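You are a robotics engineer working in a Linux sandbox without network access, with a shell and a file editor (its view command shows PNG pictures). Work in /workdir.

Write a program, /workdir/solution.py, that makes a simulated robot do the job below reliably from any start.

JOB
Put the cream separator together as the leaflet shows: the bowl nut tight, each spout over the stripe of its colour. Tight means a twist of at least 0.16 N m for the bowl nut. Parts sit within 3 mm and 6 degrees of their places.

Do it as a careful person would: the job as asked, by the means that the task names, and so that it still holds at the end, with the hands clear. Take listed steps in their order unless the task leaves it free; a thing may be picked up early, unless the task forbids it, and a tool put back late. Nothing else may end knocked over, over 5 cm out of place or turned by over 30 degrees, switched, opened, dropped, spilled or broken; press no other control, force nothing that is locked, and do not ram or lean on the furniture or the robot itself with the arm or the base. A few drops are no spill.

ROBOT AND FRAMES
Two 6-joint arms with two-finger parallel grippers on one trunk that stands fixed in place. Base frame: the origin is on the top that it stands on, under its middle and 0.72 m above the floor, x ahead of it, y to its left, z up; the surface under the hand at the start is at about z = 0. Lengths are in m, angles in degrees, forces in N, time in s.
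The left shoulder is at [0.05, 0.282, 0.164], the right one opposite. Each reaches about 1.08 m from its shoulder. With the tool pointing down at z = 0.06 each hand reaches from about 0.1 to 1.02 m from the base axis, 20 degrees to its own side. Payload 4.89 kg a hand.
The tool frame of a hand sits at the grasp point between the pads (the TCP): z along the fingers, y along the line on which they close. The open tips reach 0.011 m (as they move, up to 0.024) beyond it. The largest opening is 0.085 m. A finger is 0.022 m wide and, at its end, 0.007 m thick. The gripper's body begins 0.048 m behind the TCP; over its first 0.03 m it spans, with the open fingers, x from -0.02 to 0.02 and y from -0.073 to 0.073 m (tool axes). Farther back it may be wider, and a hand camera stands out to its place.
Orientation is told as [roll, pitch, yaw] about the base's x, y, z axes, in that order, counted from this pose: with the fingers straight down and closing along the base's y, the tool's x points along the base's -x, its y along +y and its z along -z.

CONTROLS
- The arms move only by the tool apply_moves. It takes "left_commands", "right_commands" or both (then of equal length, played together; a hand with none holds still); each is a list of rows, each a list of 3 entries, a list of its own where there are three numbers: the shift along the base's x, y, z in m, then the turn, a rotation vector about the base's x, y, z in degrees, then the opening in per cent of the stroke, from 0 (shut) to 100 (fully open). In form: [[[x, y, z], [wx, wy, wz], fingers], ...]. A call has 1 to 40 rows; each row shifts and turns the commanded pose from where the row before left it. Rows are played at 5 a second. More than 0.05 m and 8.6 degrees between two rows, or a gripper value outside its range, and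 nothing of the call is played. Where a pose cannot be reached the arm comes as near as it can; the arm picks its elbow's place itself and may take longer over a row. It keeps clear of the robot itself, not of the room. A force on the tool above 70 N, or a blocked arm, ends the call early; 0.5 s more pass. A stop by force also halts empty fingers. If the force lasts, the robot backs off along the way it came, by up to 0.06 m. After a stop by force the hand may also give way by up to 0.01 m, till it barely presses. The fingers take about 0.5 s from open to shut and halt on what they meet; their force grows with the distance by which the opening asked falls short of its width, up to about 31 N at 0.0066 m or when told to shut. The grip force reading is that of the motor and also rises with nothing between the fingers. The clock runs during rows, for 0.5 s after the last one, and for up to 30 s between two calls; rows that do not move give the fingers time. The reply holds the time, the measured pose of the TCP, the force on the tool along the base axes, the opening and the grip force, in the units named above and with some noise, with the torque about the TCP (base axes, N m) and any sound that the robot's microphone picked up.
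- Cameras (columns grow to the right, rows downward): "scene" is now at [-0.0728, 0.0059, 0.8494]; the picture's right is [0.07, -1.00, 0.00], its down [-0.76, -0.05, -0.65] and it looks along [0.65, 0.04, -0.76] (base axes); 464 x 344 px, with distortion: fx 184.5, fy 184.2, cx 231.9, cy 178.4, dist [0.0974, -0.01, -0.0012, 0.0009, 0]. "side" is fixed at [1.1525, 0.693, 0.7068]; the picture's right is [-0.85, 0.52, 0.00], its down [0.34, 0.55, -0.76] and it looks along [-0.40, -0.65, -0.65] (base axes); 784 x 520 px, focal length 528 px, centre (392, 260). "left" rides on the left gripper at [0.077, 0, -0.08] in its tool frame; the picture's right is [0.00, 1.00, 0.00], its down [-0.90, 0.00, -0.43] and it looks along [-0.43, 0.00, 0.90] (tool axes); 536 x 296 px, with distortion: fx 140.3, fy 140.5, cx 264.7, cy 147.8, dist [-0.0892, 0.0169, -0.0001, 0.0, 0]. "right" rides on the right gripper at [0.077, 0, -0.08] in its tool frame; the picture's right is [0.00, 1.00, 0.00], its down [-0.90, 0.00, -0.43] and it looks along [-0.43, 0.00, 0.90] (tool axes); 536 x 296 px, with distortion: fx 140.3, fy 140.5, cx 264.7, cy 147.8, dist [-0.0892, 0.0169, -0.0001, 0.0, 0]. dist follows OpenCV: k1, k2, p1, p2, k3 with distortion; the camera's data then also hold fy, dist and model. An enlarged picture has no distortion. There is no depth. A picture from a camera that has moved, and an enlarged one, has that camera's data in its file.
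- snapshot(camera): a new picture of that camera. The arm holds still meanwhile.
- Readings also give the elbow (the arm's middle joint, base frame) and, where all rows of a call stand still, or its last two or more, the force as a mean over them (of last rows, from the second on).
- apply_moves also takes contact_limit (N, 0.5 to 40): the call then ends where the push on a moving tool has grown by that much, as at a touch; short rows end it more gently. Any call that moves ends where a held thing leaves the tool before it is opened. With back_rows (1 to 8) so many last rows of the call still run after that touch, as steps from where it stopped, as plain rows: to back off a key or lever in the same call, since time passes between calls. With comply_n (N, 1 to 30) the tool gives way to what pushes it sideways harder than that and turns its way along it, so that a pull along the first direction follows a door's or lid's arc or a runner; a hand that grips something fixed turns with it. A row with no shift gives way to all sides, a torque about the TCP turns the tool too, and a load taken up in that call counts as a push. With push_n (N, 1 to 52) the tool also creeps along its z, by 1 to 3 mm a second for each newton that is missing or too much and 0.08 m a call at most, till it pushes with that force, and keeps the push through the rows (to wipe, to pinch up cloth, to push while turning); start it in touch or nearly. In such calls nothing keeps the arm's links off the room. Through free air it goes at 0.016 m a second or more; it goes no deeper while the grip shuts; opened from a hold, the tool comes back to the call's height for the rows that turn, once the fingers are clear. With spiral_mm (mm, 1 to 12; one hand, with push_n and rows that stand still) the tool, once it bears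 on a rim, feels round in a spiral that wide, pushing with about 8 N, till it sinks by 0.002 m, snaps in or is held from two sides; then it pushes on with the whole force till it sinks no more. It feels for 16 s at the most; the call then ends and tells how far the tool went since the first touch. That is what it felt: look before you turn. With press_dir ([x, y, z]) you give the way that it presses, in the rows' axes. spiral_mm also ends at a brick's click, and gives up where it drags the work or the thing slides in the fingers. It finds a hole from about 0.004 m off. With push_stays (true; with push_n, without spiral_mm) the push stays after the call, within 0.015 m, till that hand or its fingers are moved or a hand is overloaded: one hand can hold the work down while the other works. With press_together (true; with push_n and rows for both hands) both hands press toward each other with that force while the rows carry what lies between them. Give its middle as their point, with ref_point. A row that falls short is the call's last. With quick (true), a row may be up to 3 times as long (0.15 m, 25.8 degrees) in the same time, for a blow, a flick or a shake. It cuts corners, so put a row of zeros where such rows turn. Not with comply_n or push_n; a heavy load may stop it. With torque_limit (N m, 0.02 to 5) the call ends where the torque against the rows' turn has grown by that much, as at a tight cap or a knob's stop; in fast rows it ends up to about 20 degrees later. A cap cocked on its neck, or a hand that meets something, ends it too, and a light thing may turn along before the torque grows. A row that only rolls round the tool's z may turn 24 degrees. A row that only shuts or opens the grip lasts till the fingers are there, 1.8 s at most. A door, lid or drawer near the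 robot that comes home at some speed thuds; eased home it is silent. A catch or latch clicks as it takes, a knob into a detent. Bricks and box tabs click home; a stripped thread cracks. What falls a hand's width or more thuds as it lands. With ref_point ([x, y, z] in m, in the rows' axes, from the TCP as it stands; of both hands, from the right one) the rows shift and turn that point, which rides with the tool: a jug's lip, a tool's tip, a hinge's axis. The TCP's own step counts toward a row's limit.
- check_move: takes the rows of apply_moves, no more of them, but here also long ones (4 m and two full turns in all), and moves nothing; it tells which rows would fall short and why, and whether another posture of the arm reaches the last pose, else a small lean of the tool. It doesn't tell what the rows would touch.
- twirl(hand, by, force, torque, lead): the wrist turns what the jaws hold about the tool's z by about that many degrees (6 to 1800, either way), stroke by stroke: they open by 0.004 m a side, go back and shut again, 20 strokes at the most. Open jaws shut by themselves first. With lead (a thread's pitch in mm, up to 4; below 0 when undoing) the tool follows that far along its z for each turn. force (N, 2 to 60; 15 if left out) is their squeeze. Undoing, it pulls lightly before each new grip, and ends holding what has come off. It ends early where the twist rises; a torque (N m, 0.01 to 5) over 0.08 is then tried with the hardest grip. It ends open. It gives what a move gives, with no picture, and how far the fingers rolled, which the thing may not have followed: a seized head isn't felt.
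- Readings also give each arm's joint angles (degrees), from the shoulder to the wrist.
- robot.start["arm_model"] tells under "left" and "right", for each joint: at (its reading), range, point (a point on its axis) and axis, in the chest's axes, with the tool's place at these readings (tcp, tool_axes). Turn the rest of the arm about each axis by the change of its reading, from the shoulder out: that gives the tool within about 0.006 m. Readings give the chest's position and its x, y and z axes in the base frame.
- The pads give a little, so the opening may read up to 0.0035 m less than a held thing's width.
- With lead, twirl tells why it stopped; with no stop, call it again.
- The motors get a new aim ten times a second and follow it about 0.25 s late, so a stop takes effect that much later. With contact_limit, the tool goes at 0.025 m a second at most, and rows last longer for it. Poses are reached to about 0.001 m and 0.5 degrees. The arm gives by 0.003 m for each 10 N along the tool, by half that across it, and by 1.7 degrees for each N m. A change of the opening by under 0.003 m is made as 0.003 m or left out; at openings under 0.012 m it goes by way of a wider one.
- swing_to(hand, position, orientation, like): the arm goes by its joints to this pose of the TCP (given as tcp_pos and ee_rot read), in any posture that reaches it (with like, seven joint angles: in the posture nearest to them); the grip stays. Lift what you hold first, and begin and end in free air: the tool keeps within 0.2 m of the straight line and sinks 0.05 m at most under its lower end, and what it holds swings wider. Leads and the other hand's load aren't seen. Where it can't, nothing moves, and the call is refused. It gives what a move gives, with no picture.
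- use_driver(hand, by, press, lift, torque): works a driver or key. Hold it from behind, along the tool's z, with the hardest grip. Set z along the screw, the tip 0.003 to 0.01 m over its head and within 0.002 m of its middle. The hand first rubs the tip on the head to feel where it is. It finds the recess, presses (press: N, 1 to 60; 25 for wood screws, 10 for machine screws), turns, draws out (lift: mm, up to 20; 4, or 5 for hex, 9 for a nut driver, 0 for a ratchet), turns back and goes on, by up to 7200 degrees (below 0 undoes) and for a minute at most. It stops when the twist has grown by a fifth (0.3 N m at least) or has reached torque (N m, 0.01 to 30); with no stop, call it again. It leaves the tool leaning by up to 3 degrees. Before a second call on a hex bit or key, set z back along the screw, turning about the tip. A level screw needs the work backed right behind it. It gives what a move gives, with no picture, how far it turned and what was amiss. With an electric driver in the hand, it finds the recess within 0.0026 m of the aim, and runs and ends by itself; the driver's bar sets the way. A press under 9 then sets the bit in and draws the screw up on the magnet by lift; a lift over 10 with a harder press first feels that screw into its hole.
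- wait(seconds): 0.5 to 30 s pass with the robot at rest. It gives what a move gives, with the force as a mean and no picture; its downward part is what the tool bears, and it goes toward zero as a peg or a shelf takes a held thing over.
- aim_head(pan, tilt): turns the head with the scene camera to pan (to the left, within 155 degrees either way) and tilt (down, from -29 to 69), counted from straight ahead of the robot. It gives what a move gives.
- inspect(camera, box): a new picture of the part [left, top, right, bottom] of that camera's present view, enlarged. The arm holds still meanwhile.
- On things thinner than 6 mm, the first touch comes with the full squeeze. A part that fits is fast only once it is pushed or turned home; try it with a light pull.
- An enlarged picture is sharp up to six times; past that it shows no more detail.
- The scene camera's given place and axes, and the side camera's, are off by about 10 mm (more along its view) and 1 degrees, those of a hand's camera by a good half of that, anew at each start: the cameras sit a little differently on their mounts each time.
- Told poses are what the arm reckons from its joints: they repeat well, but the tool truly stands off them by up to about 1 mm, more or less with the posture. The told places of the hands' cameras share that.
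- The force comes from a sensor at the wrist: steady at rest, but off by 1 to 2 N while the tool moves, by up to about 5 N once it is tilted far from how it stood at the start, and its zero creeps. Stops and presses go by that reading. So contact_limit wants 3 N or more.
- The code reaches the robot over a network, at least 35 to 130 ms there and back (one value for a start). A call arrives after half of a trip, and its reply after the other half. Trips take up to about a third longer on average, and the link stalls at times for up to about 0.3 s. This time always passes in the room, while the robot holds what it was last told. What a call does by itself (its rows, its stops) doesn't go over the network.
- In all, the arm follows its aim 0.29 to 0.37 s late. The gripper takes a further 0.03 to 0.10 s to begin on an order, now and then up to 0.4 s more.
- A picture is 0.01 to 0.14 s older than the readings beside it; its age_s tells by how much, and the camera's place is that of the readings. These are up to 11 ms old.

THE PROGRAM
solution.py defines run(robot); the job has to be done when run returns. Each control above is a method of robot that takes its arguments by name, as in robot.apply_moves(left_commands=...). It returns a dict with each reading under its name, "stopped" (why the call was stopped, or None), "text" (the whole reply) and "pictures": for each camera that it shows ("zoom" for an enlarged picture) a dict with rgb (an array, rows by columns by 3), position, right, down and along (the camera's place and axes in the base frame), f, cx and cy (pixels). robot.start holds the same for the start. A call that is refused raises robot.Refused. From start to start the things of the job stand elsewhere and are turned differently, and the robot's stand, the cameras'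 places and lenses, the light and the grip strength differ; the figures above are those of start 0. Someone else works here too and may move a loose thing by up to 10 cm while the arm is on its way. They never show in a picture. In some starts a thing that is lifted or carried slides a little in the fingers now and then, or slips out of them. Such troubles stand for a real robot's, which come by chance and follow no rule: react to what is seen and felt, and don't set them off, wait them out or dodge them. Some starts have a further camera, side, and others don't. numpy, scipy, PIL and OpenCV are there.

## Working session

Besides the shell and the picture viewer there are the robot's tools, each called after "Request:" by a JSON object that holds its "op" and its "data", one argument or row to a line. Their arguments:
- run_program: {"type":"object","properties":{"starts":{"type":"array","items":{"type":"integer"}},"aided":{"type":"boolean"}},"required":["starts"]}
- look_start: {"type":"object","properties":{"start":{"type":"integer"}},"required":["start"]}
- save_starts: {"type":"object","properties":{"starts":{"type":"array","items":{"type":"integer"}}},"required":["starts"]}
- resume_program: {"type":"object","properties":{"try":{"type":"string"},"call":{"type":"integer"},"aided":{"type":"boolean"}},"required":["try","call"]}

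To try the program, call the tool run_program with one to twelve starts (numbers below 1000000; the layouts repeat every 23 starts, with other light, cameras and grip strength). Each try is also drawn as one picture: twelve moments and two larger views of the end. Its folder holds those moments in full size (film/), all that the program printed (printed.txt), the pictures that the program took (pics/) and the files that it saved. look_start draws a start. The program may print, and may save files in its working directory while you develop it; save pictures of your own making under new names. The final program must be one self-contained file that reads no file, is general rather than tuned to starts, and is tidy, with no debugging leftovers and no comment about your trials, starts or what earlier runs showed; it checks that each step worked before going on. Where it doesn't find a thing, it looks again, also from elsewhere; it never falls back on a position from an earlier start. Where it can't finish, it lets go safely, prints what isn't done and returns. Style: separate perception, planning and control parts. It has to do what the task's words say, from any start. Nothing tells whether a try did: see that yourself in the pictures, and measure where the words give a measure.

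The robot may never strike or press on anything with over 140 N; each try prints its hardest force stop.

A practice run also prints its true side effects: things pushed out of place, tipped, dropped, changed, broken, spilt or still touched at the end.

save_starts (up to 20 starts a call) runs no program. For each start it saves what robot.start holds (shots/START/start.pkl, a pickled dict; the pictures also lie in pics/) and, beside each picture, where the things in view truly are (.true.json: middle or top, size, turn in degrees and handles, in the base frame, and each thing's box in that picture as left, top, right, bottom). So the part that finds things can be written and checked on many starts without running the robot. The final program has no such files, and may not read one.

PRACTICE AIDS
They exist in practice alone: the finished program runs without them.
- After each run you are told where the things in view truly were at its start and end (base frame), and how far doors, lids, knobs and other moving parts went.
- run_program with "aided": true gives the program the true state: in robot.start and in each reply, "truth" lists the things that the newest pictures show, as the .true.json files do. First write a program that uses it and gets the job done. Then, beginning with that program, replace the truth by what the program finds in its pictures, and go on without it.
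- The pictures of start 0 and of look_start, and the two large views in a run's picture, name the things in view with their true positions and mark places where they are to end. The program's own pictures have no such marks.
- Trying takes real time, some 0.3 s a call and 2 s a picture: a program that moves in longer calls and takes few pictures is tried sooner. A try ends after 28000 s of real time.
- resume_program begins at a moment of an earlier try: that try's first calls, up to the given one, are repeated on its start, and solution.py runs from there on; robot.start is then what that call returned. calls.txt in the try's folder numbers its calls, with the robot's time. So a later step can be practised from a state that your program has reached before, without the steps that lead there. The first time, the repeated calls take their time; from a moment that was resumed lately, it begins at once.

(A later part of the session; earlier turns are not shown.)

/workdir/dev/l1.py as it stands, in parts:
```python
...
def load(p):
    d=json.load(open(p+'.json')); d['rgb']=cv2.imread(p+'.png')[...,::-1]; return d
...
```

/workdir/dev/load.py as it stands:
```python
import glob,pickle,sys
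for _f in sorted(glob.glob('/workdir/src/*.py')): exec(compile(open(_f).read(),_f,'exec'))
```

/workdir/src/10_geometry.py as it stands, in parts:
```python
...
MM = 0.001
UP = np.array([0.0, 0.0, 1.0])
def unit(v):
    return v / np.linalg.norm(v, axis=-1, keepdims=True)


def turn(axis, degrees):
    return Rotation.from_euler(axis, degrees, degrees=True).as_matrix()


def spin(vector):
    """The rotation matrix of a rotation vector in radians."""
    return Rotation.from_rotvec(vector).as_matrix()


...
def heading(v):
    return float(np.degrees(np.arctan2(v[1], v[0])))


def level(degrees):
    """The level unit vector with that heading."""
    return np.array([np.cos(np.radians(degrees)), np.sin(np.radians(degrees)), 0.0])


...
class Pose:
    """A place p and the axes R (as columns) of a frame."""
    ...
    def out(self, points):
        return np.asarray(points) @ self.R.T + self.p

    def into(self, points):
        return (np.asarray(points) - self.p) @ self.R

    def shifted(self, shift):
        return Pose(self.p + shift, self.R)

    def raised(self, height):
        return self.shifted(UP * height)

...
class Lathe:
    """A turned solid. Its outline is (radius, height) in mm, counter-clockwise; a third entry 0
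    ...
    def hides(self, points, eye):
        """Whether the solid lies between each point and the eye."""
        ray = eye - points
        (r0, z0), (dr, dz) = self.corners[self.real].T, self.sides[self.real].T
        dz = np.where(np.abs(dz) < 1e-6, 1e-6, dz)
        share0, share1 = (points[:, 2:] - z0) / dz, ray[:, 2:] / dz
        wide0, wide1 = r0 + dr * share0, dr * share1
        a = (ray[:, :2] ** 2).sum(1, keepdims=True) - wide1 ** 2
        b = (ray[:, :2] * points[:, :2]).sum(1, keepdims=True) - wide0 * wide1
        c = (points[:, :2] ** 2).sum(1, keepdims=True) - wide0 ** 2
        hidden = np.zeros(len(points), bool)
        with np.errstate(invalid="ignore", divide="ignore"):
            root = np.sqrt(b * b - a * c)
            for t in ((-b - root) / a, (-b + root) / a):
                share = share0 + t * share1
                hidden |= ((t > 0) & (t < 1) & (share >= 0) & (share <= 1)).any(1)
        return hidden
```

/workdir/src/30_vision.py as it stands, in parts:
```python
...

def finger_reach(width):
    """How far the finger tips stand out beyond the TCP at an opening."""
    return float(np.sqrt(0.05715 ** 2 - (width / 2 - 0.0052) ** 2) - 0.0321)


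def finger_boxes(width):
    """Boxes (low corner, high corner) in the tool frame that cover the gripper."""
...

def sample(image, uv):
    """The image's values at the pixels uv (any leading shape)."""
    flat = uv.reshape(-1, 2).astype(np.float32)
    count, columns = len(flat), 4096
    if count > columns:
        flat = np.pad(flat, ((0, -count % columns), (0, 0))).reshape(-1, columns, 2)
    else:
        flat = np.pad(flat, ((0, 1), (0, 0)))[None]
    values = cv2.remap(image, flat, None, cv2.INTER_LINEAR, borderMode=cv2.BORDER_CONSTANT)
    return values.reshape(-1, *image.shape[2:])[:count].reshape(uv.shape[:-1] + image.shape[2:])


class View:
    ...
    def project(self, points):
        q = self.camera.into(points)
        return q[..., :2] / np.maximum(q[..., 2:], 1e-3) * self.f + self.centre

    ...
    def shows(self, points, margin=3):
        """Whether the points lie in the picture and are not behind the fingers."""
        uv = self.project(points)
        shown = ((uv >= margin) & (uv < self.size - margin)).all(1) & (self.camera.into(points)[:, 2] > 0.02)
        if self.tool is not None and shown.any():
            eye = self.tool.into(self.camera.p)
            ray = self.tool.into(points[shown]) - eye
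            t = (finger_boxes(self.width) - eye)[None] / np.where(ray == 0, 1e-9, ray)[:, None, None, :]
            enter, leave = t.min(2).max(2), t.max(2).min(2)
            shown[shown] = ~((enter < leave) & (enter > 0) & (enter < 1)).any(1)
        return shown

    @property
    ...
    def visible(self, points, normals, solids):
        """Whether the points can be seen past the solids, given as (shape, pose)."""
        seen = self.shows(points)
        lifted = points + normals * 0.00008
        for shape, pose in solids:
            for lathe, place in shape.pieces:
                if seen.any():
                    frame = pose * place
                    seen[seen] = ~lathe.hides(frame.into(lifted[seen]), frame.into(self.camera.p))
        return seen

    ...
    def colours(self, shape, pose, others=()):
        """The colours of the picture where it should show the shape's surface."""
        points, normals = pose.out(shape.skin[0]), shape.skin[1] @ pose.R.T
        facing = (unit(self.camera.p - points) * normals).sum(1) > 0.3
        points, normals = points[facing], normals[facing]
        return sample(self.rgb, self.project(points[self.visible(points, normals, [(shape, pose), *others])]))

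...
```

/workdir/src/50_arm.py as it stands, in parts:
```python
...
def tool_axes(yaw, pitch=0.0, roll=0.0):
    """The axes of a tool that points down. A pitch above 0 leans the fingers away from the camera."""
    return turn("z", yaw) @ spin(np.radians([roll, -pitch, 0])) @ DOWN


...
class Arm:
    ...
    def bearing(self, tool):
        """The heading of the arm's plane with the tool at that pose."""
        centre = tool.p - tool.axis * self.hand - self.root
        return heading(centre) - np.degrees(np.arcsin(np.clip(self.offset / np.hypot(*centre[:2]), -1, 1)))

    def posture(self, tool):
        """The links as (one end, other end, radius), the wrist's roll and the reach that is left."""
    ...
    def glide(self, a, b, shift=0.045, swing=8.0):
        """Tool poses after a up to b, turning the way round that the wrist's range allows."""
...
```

View /workdir/tmp/a.png

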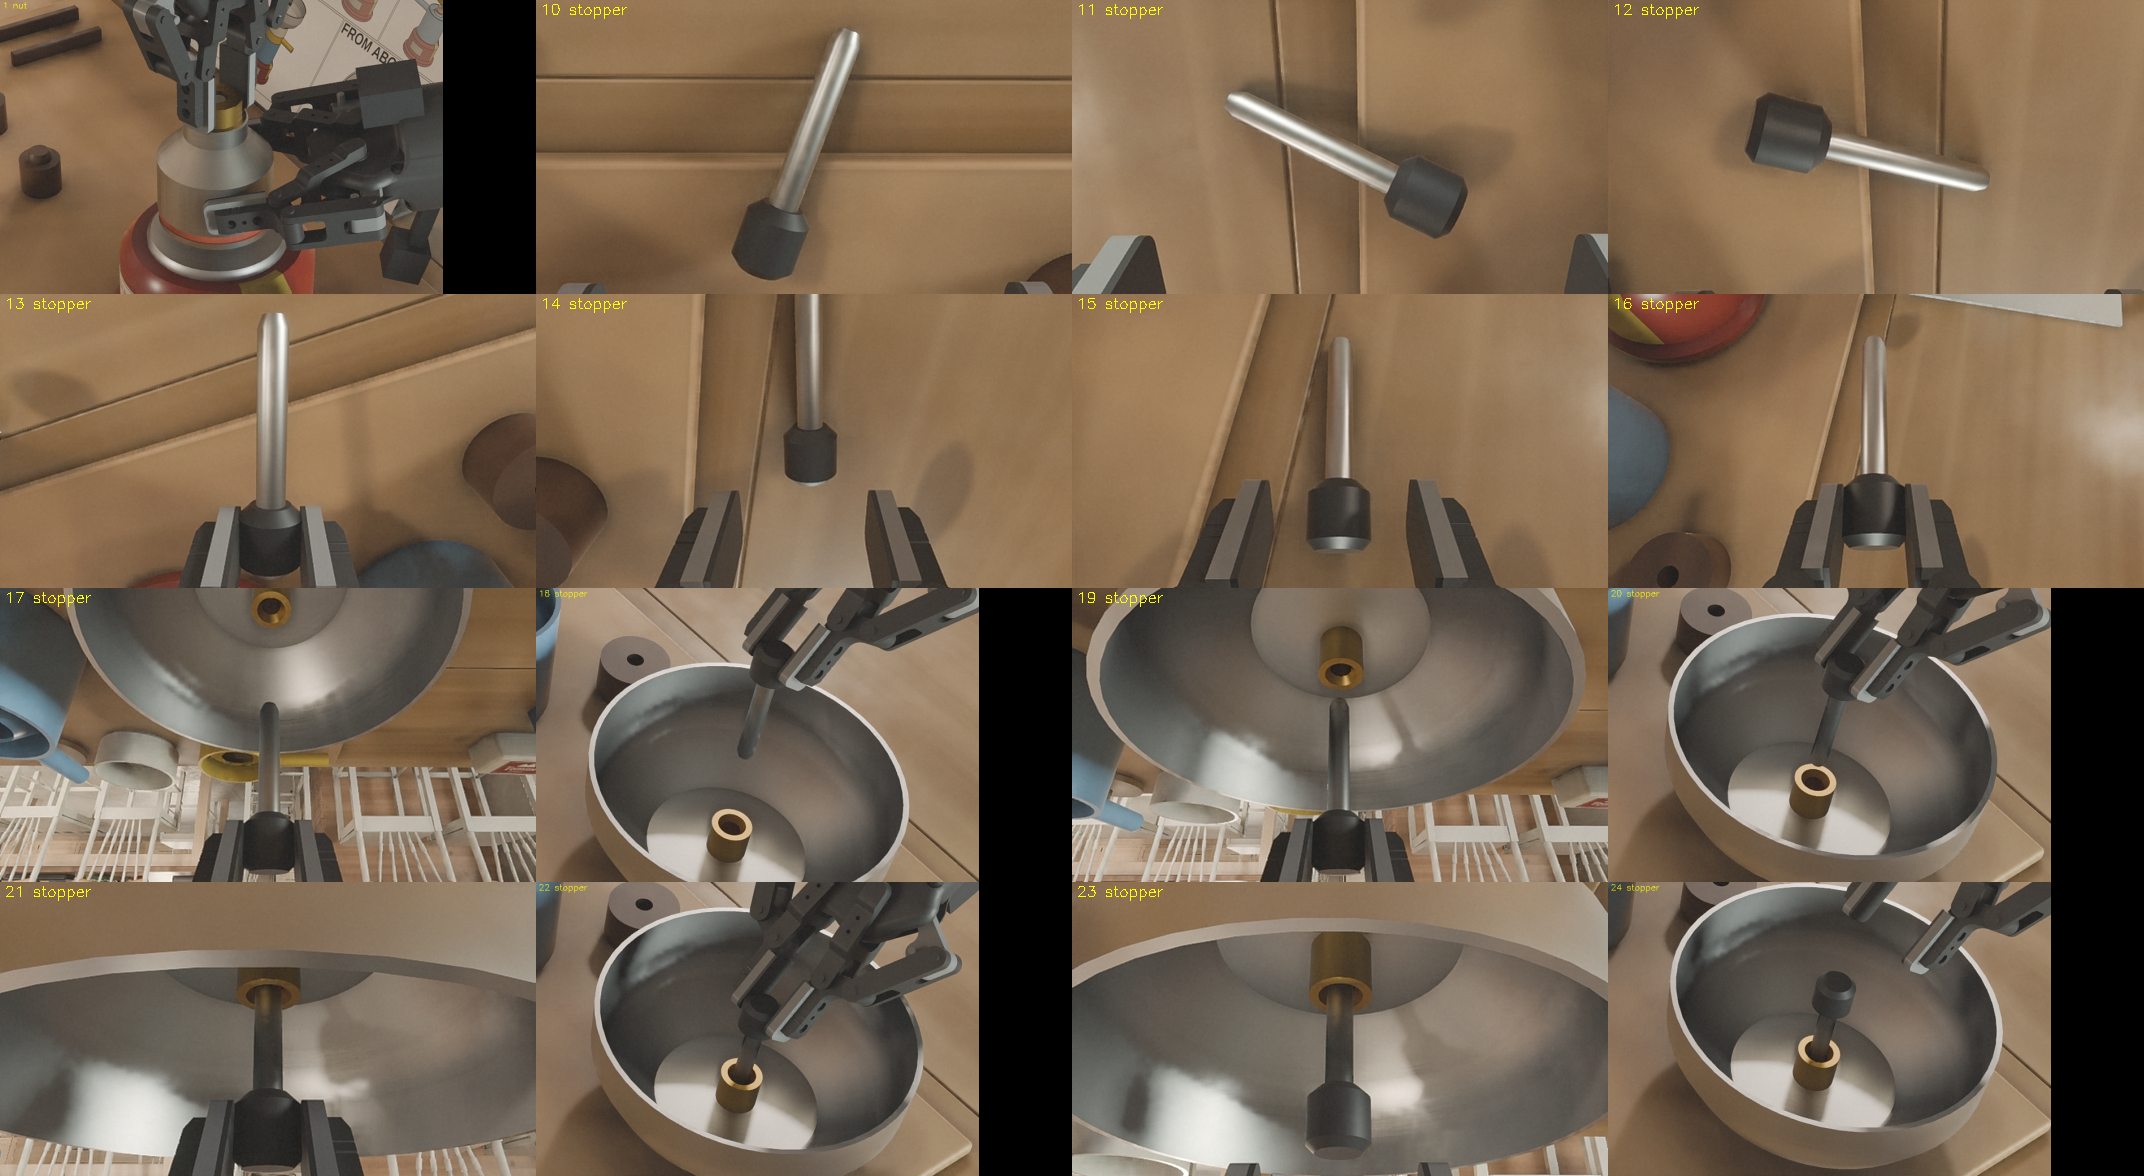

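```bash
cd /workdir
python3 - <<'E'
import re
p='/workdir/src/10_geometry.py'; s=open(p).read()
s=s.replace('''        return hidden
''','''        return hidden

    def distance(self, points):
        """How far the points lie outside the solid; below 0 within it."""
        rz = np.column_stack([np.hypot(points[:, 0], points[:, 1]), points[:, 2]])[:, None] - self.corners
        share = np.clip((rz * self.sides).sum(2) / (self.sides ** 2).sum(1), 0, 1)
        far = np.linalg.norm(rz - share[..., None] * self.sides, axis=2)[:, self.real].min(1)
        dr, dz = self.sides.T
        crossed = ((rz[..., 1] > 0) != (rz[..., 1] > dz)) & ((rz[..., 0] * dz - rz[..., 1] * dr) * dz < 0)
        return np.where(crossed.sum(1) % 2, -far, far)


class Block:
    """A box between two corners, given in m."""

    def __init__(self, low, high):
        self.low, self.high = np.array(low, float), np.array(high, float)

    def _grid(self, spacing):
        """Points all over the box, and for each the faces that it lies on (-1, 0 or 1 along each axis)."""
        counts = np.ceil((self.high - self.low) / spacing).astype(int)
        index = np.indices(counts + 1).reshape(3, -1).T
        return self.low + (self.high - self.low) * index / counts, (index == counts) * 1.0 - (index == 0)

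    def edges(self, eye, spacing):
        points, faces = self._grid(spacing)
        on = np.abs(faces).sum(1) == 2
        return points[on], 1 - np.abs(faces[on]), unit(faces[on])

    def surface(self, spacing):
        points, faces = self._grid(spacing)
        on = faces.any(1)
        return points[on], unit(faces[on])

    def hides(self, points, eye):
        ray = eye - points
        t = (np.array([self.low, self.high])[:, None] - points) / np.where(ray == 0, 1e-9, ray)
        enter, leave = t.min(0).max(1), t.max(0).min(1)
        return (enter < leave) & (leave > 0) & (enter < 1)

    def distance(self, points):
        beyond = np.maximum(self.low - points, points - self.high)
        return np.linalg.norm(np.maximum(beyond, 0), axis=1) + np.minimum(beyond.max(1), 0)


class Shape:
    """A rigid body made of solids, each given alone or as (solid, its pose in the body)."""

    def __init__(self, *pieces, spacing=0.004):
        self.pieces = [piece if isinstance(piece, tuple) else (piece, Pose()) for piece in pieces]
        skins = [(place, *solid.surface(spacing)) for solid, place in self.pieces]
        self.skin = np.vstack([place.out(points) for place, points, _ in skins])
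        self.normals = np.vstack([normals @ place.R.T for place, _, normals in skins])
        self.bounds = Block(self.skin.min(0) - spacing / 2, self.skin.max(0) + spacing / 2)
        self.middle = (self.bounds.low + self.bounds.high) / 2
        self.radius = np.linalg.norm(self.skin - self.middle, axis=1).max() + spacing

    def distance(self, points):
        return np.min([solid.distance(place.into(points)) for solid, place in self.pieces], axis=0)
''')
open(p,'w').write(s)
p='/workdir/src/30_vision.py'; s=open(p).read()
a=s.index('def finger_reach'); b=s.index('def sample')
s=s[:a]+s[b:]
s=s.replace('''            eye = self.tool.into(self.camera.p)
            ray = self.tool.into(points[shown]) - eye
            t = (finger_boxes(self.width) - eye)[None] / np.where(ray == 0, 1e-9, ray)[:, None, None, :]
            enter, leave = t.min(2).max(2), t.max(2).min(2)
            shown[shown] = ~((enter < leave) & (enter > 0) & (enter < 1)).any(1)
        return shown
''','''            column, row = uv[shown].astype(int).T
            eye, inside = self.tool.into(self.camera.p), self.tool.into(points[shown])
            doubtful = np.flatnonzero(self.finger_mask[row, column])
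            hidden = np.zeros(len(inside), bool)
            for block in finger_blocks(self.width, 0.0015) if len(doubtful) else ():
                hidden[doubtful] |= block.hides(inside[doubtful], eye)
            shown[shown] = ~hidden
        return shown

    @cached_property
    def finger_mask(self):
        mask = np.zeros(self.rgb.shape[:2], np.uint8)
        for block in finger_blocks(self.width, 0.0015):
            outline = np.clip(self.project(self.tool.out(block.edges(None, 1.0 / 16)[0] if False else block.corners)), -1e4, 1e4)
            cv2.fillConvexPoly(mask, cv2.convexHull(outline.astype(np.int32)), 1)
        return mask > 0
'''.replace('block.edges(None, 1.0 / 16)[0] if False else block.corners','block.surface(1.0)[0]'))
s=s.replace("pose.out(shape.skin[0]), shape.skin[1] @ pose.R.T","pose.out(shape.skin), shape.normals @ pose.R.T")
s=s.replace("for lathe, place in shape.pieces","for solid, place in shape.pieces").replace("lathe.","solid.")
open(p,'w').write(s)
E
cat > src/00_head.py <<'E'
"""Puts a cream separator together with a two-armed robot."""

import heapq
from dataclasses import dataclass, field
from functools import cached_property, lru_cache
from itertools import product

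import cv2
import numpy as np
from scipy.spatial.transform import Rotation
E
cat > src/20_parts.py <<'E'
# --------------------------------------------------------------------------- models: the gripper and the parts

STROKE = 0.0853


def finger_reach(width):
    """How far the finger tips stand out beyond the TCP at an opening."""
    return float(min(0.0241, np.sqrt(0.05715 ** 2 - (width / 2 - 0.0052) ** 2) - 0.0321))


def finger_blocks(width, grown=0.0):
    """Boxes in the tool frame that cover the fingers and the palm; the two pads come first."""
    tip, half = finger_reach(width), width / 2
    one = [((-0.011, half, tip - 0.038), (0.011, half + 0.0075, tip)),
           ((-0.009, half + 0.002, tip - 0.04), (0.009, half + 0.014, tip - 0.013)),
           ((-0.02, half, tip - 0.055), (0.02, half + 0.033, tip - 0.037)),
           ((-0.02, min(half, 0.014), -0.095), (0.02, min(half + 0.055, 0.074), tip - 0.052))]
    boxes = [box for lo, hi in one for box in ((lo, hi), ((lo[0], -hi[1], lo[2]), (hi[0], -lo[1], hi[2])))]
    boxes.append(((-0.022, -0.045, -0.08), (0.022, 0.045, -0.048)))
    return [Block(np.array(lo) - grown, np.array(hi) + grown) for lo, hi in boxes]


HOUSING = [Block((-0.034, -0.034, -0.125), (0.034, 0.034, -0.082)),
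           Block((0.064, -0.018, -0.12), (0.102, 0.018, -0.078)),
           Block((0.034, -0.01, -0.132), (0.07, 0.01, -0.105)),
           Block((-0.058, -0.022, -0.125), (-0.034, 0.022, -0.073))]


def spout(height):
    """The outlet tube of a spout; it points along the part's x."""
    return Lathe([(0, 0), (9.4, 0, 0), (9.4, 70), (6.4, 70), (6.4, 60, 0), (0, 60)]), Pose(
        (0.0475, 0, height * MM), turn("y", 90))


def post(radius, height):
    return Lathe([(0, 0), (radius, 0), (radius, height), (0, height)])


BASE = Shape(Lathe([(0, 0), (70, 0), (70, 10), (62.3, 13.8, 0), (62, 58, 0), (57.5, 66.5, 0), (54, 70.2),
                    (44.4, 70.2, 0), (44.4, 73, 0), (42, 76.3), (4.5, 76.3, 0), (4.5, 85.7, 0), (2.5, 89.7, 0),
                    (0, 90.5)]))
FOOT = Shape(Lathe([(0, 0), (15, 0, 0), (15, 10, 0), (36, 11), (36, 15.6), (29, 15.6, 0), (29, 17.7), (27, 19.7),
                    (5.8, 19.7, 0), (5.8, 80.7), (6, 93, 0), (5, 96), (0, 96)]))
RING = Shape(Lathe([(30, 0), (35.5, 0), (35.5, 4.8), (30, 4.8)]), spacing=0.003)
DISTRIBUTOR = Shape(Lathe([(6.5, 0, 0), (26, 0), (26, 2), (16.3, 15), (11, 15, 0), (11, 52, 0), (9, 58), (6.5, 58)]))
DISC = Shape(Lathe([(11.6, 16.5), (11.6, 14.5, 0), (26, 0, 0), (29, 0), (29, 2), (16.5, 16.5)]))
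TOP_CONE = Shape(Lathe([(26, 0, 0), (29, 0), (29, 2), (16.5, 16.5), (14.8, 16.5, 0), (14.8, 27), (11.6, 27),
                        (11.6, 14.5, 0)]))
HOOD = Shape(Lathe([(33, 0, 0), (35.5, 0), (35.5, 34.5), (19.5, 51.5), (19.5, 62.7), (18.5, 63.7), (6.8, 63.7),
                    (6.8, 60, 0), (17, 60, 0), (17, 50, 0), (33, 33, 0)]))
NUT = Shape(Lathe([(6.3, 0), (14.7, 0), (14.7, 13.2), (6.3, 13.2)]), spacing=0.003)
MILK_SPOUT = Shape(Lathe([(44.7, 0, 0), (48.6, 0), (48.6, 86.3), (44.7, 86.3), (44.7, 64, 0), (40, 64, 0), (24.3, 83),
                          (24.3, 80, 0), (40, 61, 0), (44.7, 61, 0)]), spout(73))
CREAM_SPOUT = Shape(Lathe([(44, 0, 0), (44, 6.4, 0), (48.6, 6.4), (48.6, 34), (44.9, 34), (44.9, 10, 0), (38, 10, 0),
                           (20, 21), (20, 18, 0), (38, 7, 0), (41, 7, 0), (41, 0, 0)]), spout(20))
CHAMBER = Shape(Lathe([(0, 0), (44, 0, 0), (44, 6.6, 0), (48.5, 6.6), (48.5, 44.6), (44.8, 44.6), (44.8, 10.6), (0, 10.6)]))
FLOAT = Shape(Lathe([(0, 0), (39, 0), (39, 10.7), (8, 13.4), (8, 26.5), (5.9, 28.4), (0, 28.4)]))
TANK = Shape(Lathe([(0, 0), (44, 0, 0), (44, 7, 0), (52, 7, 0), (75, 25, 0), (88, 45, 0), (92.1, 80.5), (88.8, 80.5),
                    (85, 47, 0), (72, 27, 0), (48.5, 10.3), (11.8, 10.3, 0), (11.8, 32.5), (8, 32.5), (5.6, 28, 0),
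                    (5.6, 10.2, 0), (0, 10.2)]), spacing=0.005)
STOPPER = Shape(Lathe([(0, 0), (3, 0), (5, 6, 0), (5, 60, 0), (7.5, 60), (11, 64, 0), (11, 80, 0), (8.5, 83), (0, 83)]),
                spacing=0.003)
HOLDER = Shape(Lathe([(5.9, 0, 0), (24, 0), (24, 28.2), (5.9, 28.2)]))
PEG = Shape(post(13, 28))
RAILS = Shape(Block((-0.042, -0.025, 0), (0.042, -0.016, 0.012)), Block((-0.042, 0.016, 0), (0.042, 0.025, 0.012)))
LEAFLET = Shape(Block((-0.003, -0.211, 0), (0, 0.211, 0.3)), spacing=0.012)
E
cat > src/55_room.py <<'E'
# --------------------------------------------------------------------------- planning: free space

TRANSIT, CLOSE = 0.014, 0.002


@lru_cache(maxsize=None)
def gripper_points(millimetres):
    """Points on the gripper at an opening, each with the room that it needs beyond that of the pads."""
    blocks = finger_blocks(millimetres * MM) + HOUSING
    skins = [block.surface(0.005 if k < 4 else 0.009)[0] for k, block in enumerate(blocks)]
    needs = [np.full(len(skin), 0.0 if k < 4 else 0.002 if k < 9 else 0.005) for k, skin in enumerate(skins)]
    return np.vstack(skins), np.concatenate(needs)


def link_balls(links):
    """Balls, as centres and radii, that fill an arm's links."""
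    chains = [np.linspace(a, b, int(np.linalg.norm(b - a) / 0.025) + 2) for a, b, _ in links]
    return np.vstack(chains), np.concatenate([np.full(len(chain), link[2]) for chain, link in zip(chains, links)])


class Room:
    """What one arm has to keep clear of: solids as (shape, pose), the table top and the other arm."""

    def __init__(self, arm, solids, floor=0.0, other=None):
        self.arm, self.solids, self.floor = arm, solids, floor
        self.other = other and link_balls(other)

    def _clearance(self, points, needs, enough):
        least = min(enough, (points[:, 2] - needs).min() - self.floor)
        low, high = points.min(0) - needs.max() - enough, points.max(0) + needs.max() + enough
        for shape, pose in self.solids:
            middle = pose.out(shape.middle)
            if (middle > low - shape.radius).all() and (middle < high + shape.radius).all():
                inside = pose.into(points)
                reach = (needs + least)[:, None]
                near = ((inside > shape.bounds.low - reach) & (inside < shape.bounds.high + reach)).all(1)
                if near.any():
                    least = min(least, (shape.distance(inside[near]) - needs[near]).min())
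            if least < 0:
                break
        return least

    def clearance(self, tool, width, load=None, enough=0.02):
        """The least free space round the arm, and round the points that it carries; -1 out of reach."""
        links, roll, spare = self.arm.posture(tool)
        if spare < 0.008 or abs(roll) > self.arm.roll_range - 4:
            return -1.0
        centres, radii = link_balls(links)
        if self.other is not None:
            apart = np.linalg.norm(centres[:, None] - self.other[0], axis=2) - radii[:, None] - self.other[1]
            enough = min(enough, apart.min())
        points, needs = gripper_points(round(width / MM))
        if load is not None:
            points, needs = np.vstack([points, load]), np.pad(needs, (0, len(load)))
        least = self._clearance(tool.out(points), needs, enough)
        return least if least < 0 else self._clearance(centres, radii + 0.004, least)

    def passable(self, a, b, width, load=None, margin=TRANSIT):
        """Whether the straight way between two poses is free; its start is taken for granted."""
        path = self.arm.glide(a, b, 0.02 if margin >= TRANSIT else 0.008, 10.0)
        return all(self.clearance(tool, width, load, margin) >= margin for tool in path[::-1][::4] + path)

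    def hover(self, tool, width, load=None, least=0.025, way=UP):
        """The nearest pose on a straight way off a pose from which the hand can travel, or None."""
        for far in np.arange(0.008, 0.2, 0.008):
            there = tool.shifted(way * far)
            if self.clearance(there, width, None, CLOSE) < CLOSE:
                return None
            if far >= least and self.clearance(there, width, load, TRANSIT) >= TRANSIT:
                return there
        return None

    def route(self, a, b, width, load=None):
        """The corners of a short free way from a to b, or None."""
        nodes = [b, a] + [end.raised(rise) for end in (a, b) for rise in (0.04, 0.09, 0.15, 0.23)]
        halfway = self.arm.glide(a, b)
        for tool, pull, height in product((a, halfway[len(halfway) // 2], b), (0.08, 0.2), (0.2, 0.3, 0.42)):
            nodes.append(Pose(tool.p * [1, 1, 0] - level(self.arm.bearing(tool)) * pull + UP * height, tool.R))
        free = [True, True] + [self.clearance(node, width, load, TRANSIT) >= TRANSIT for node in nodes[2:]]
        nodes = [node for node, ok in zip(nodes, free) if ok]
        queue, came = [(0.0, 0.0, 1, 1)], {}
        while queue:
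            _, cost, k, last = heapq.heappop(queue)
            if k in came or (k != last and not self.passable(nodes[last], nodes[k], width, load)):
                continue
            came[k] = last
            if k == 0:
                corners = []
                while k != 1:
                    corners, k = [nodes[k], *corners], came[k]
                return corners
            for j in set(range(len(nodes))) - set(came):
                further = cost + np.linalg.norm(nodes[j].p - nodes[k].p) + 0.05
                heapq.heappush(queue, (further + np.linalg.norm(nodes[j].p - b.p), further, j, k))
        return None

    def vantage(self, camera, target, distance, yaw, leans=(0, 12, 24, 36)):
        """A free pose of the open hand from which its camera looks down on the target, or None."""
        outward = level(heading(target - self.arm.root) + 90)
        for lean in leans:
            R = spin(-outward * np.radians(lean)) @ tool_axes(yaw)
            tool = Pose(target - R @ (turn("y", -15) @ UP * distance + camera.p), R)
            if self.clearance(tool, STROKE, None, TRANSIT) >= TRANSIT:
                return tool
        return None
E
sed -i '/^STROKE = /,+1d' src/70_hand.py; python3 - <<'E'
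exec(open('/workdir/dev/load.py').read())
import time
d=pickle.load(open('shots/0/start.pkl','rb')); A=Arm(d['arm_model']['right'],np.array(d['chest position']))
S=[(BASE,Pose((.72,-.01,.01))),(FOOT,Pose((.66,-.13,.01))),(HOOD,Pose((.656,-.27,.01))),(LEAFLET,Pose((.55,-.265,0),turn('y',-30)))]+[(DISC,Pose((x,y,.022))) for x in (.751,.836,.921) for y in (-.205,-.295,-.385)]
R=Room(A,S); t=time.time()
print(R.clearance(Pose((.836,-.295,.038),tool_axes(0)),.07),R.clearance(Pose((.921,-.205,.038),tool_axes(0)),.07),R.clearance(Pose((.921,-.205,.038),tool_axes(0,10)),.07),time.time()-t)
t=time.time(); r=R.route(Pose((.836,-.385,.09),tool_axes(0)),Pose((.72,-.01,.15),tool_axes(100)),.07); print([x.p for x in r],time.time()-t)
print(FOOT.distance(np.array([[0,0,.05],[.02,0,.05],[0.02,0,.015]])))
E
```

```text
0.0061054626400781405 -0.004275520820998302 0.006059856178619859 0.00836801528930664
[array([ 0.72, -0.01,  0.15])] 0.0457310676574707
[-0.0058  0.0142 -0.0047]
```

```bash
cd /workdir && ls && wc -l src/* dev/*.py
```

```text
dev
m.py
pics
runs
shots
solution.py
src
start0
tmp
   10 src/00_head.py
  207 src/10_geometry.py
   66 src/20_parts.py
  140 src/30_vision.py
   75 src/50_arm.py
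  105 src/55_room.py
   78 src/70_hand.py
   57 dev/base.py
   46 dev/exp.py
   19 dev/g1.py
   16 dev/g2.py
   31 dev/g3.py
   24 dev/g4.py
  109 dev/geo.py
   10 dev/l1.py
   24 dev/l2.py
    2 dev/load.py
   17 dev/mont.py
    9 dev/ov.py
   16 dev/prof0.py
   15 dev/t1.py
 1076 total
```

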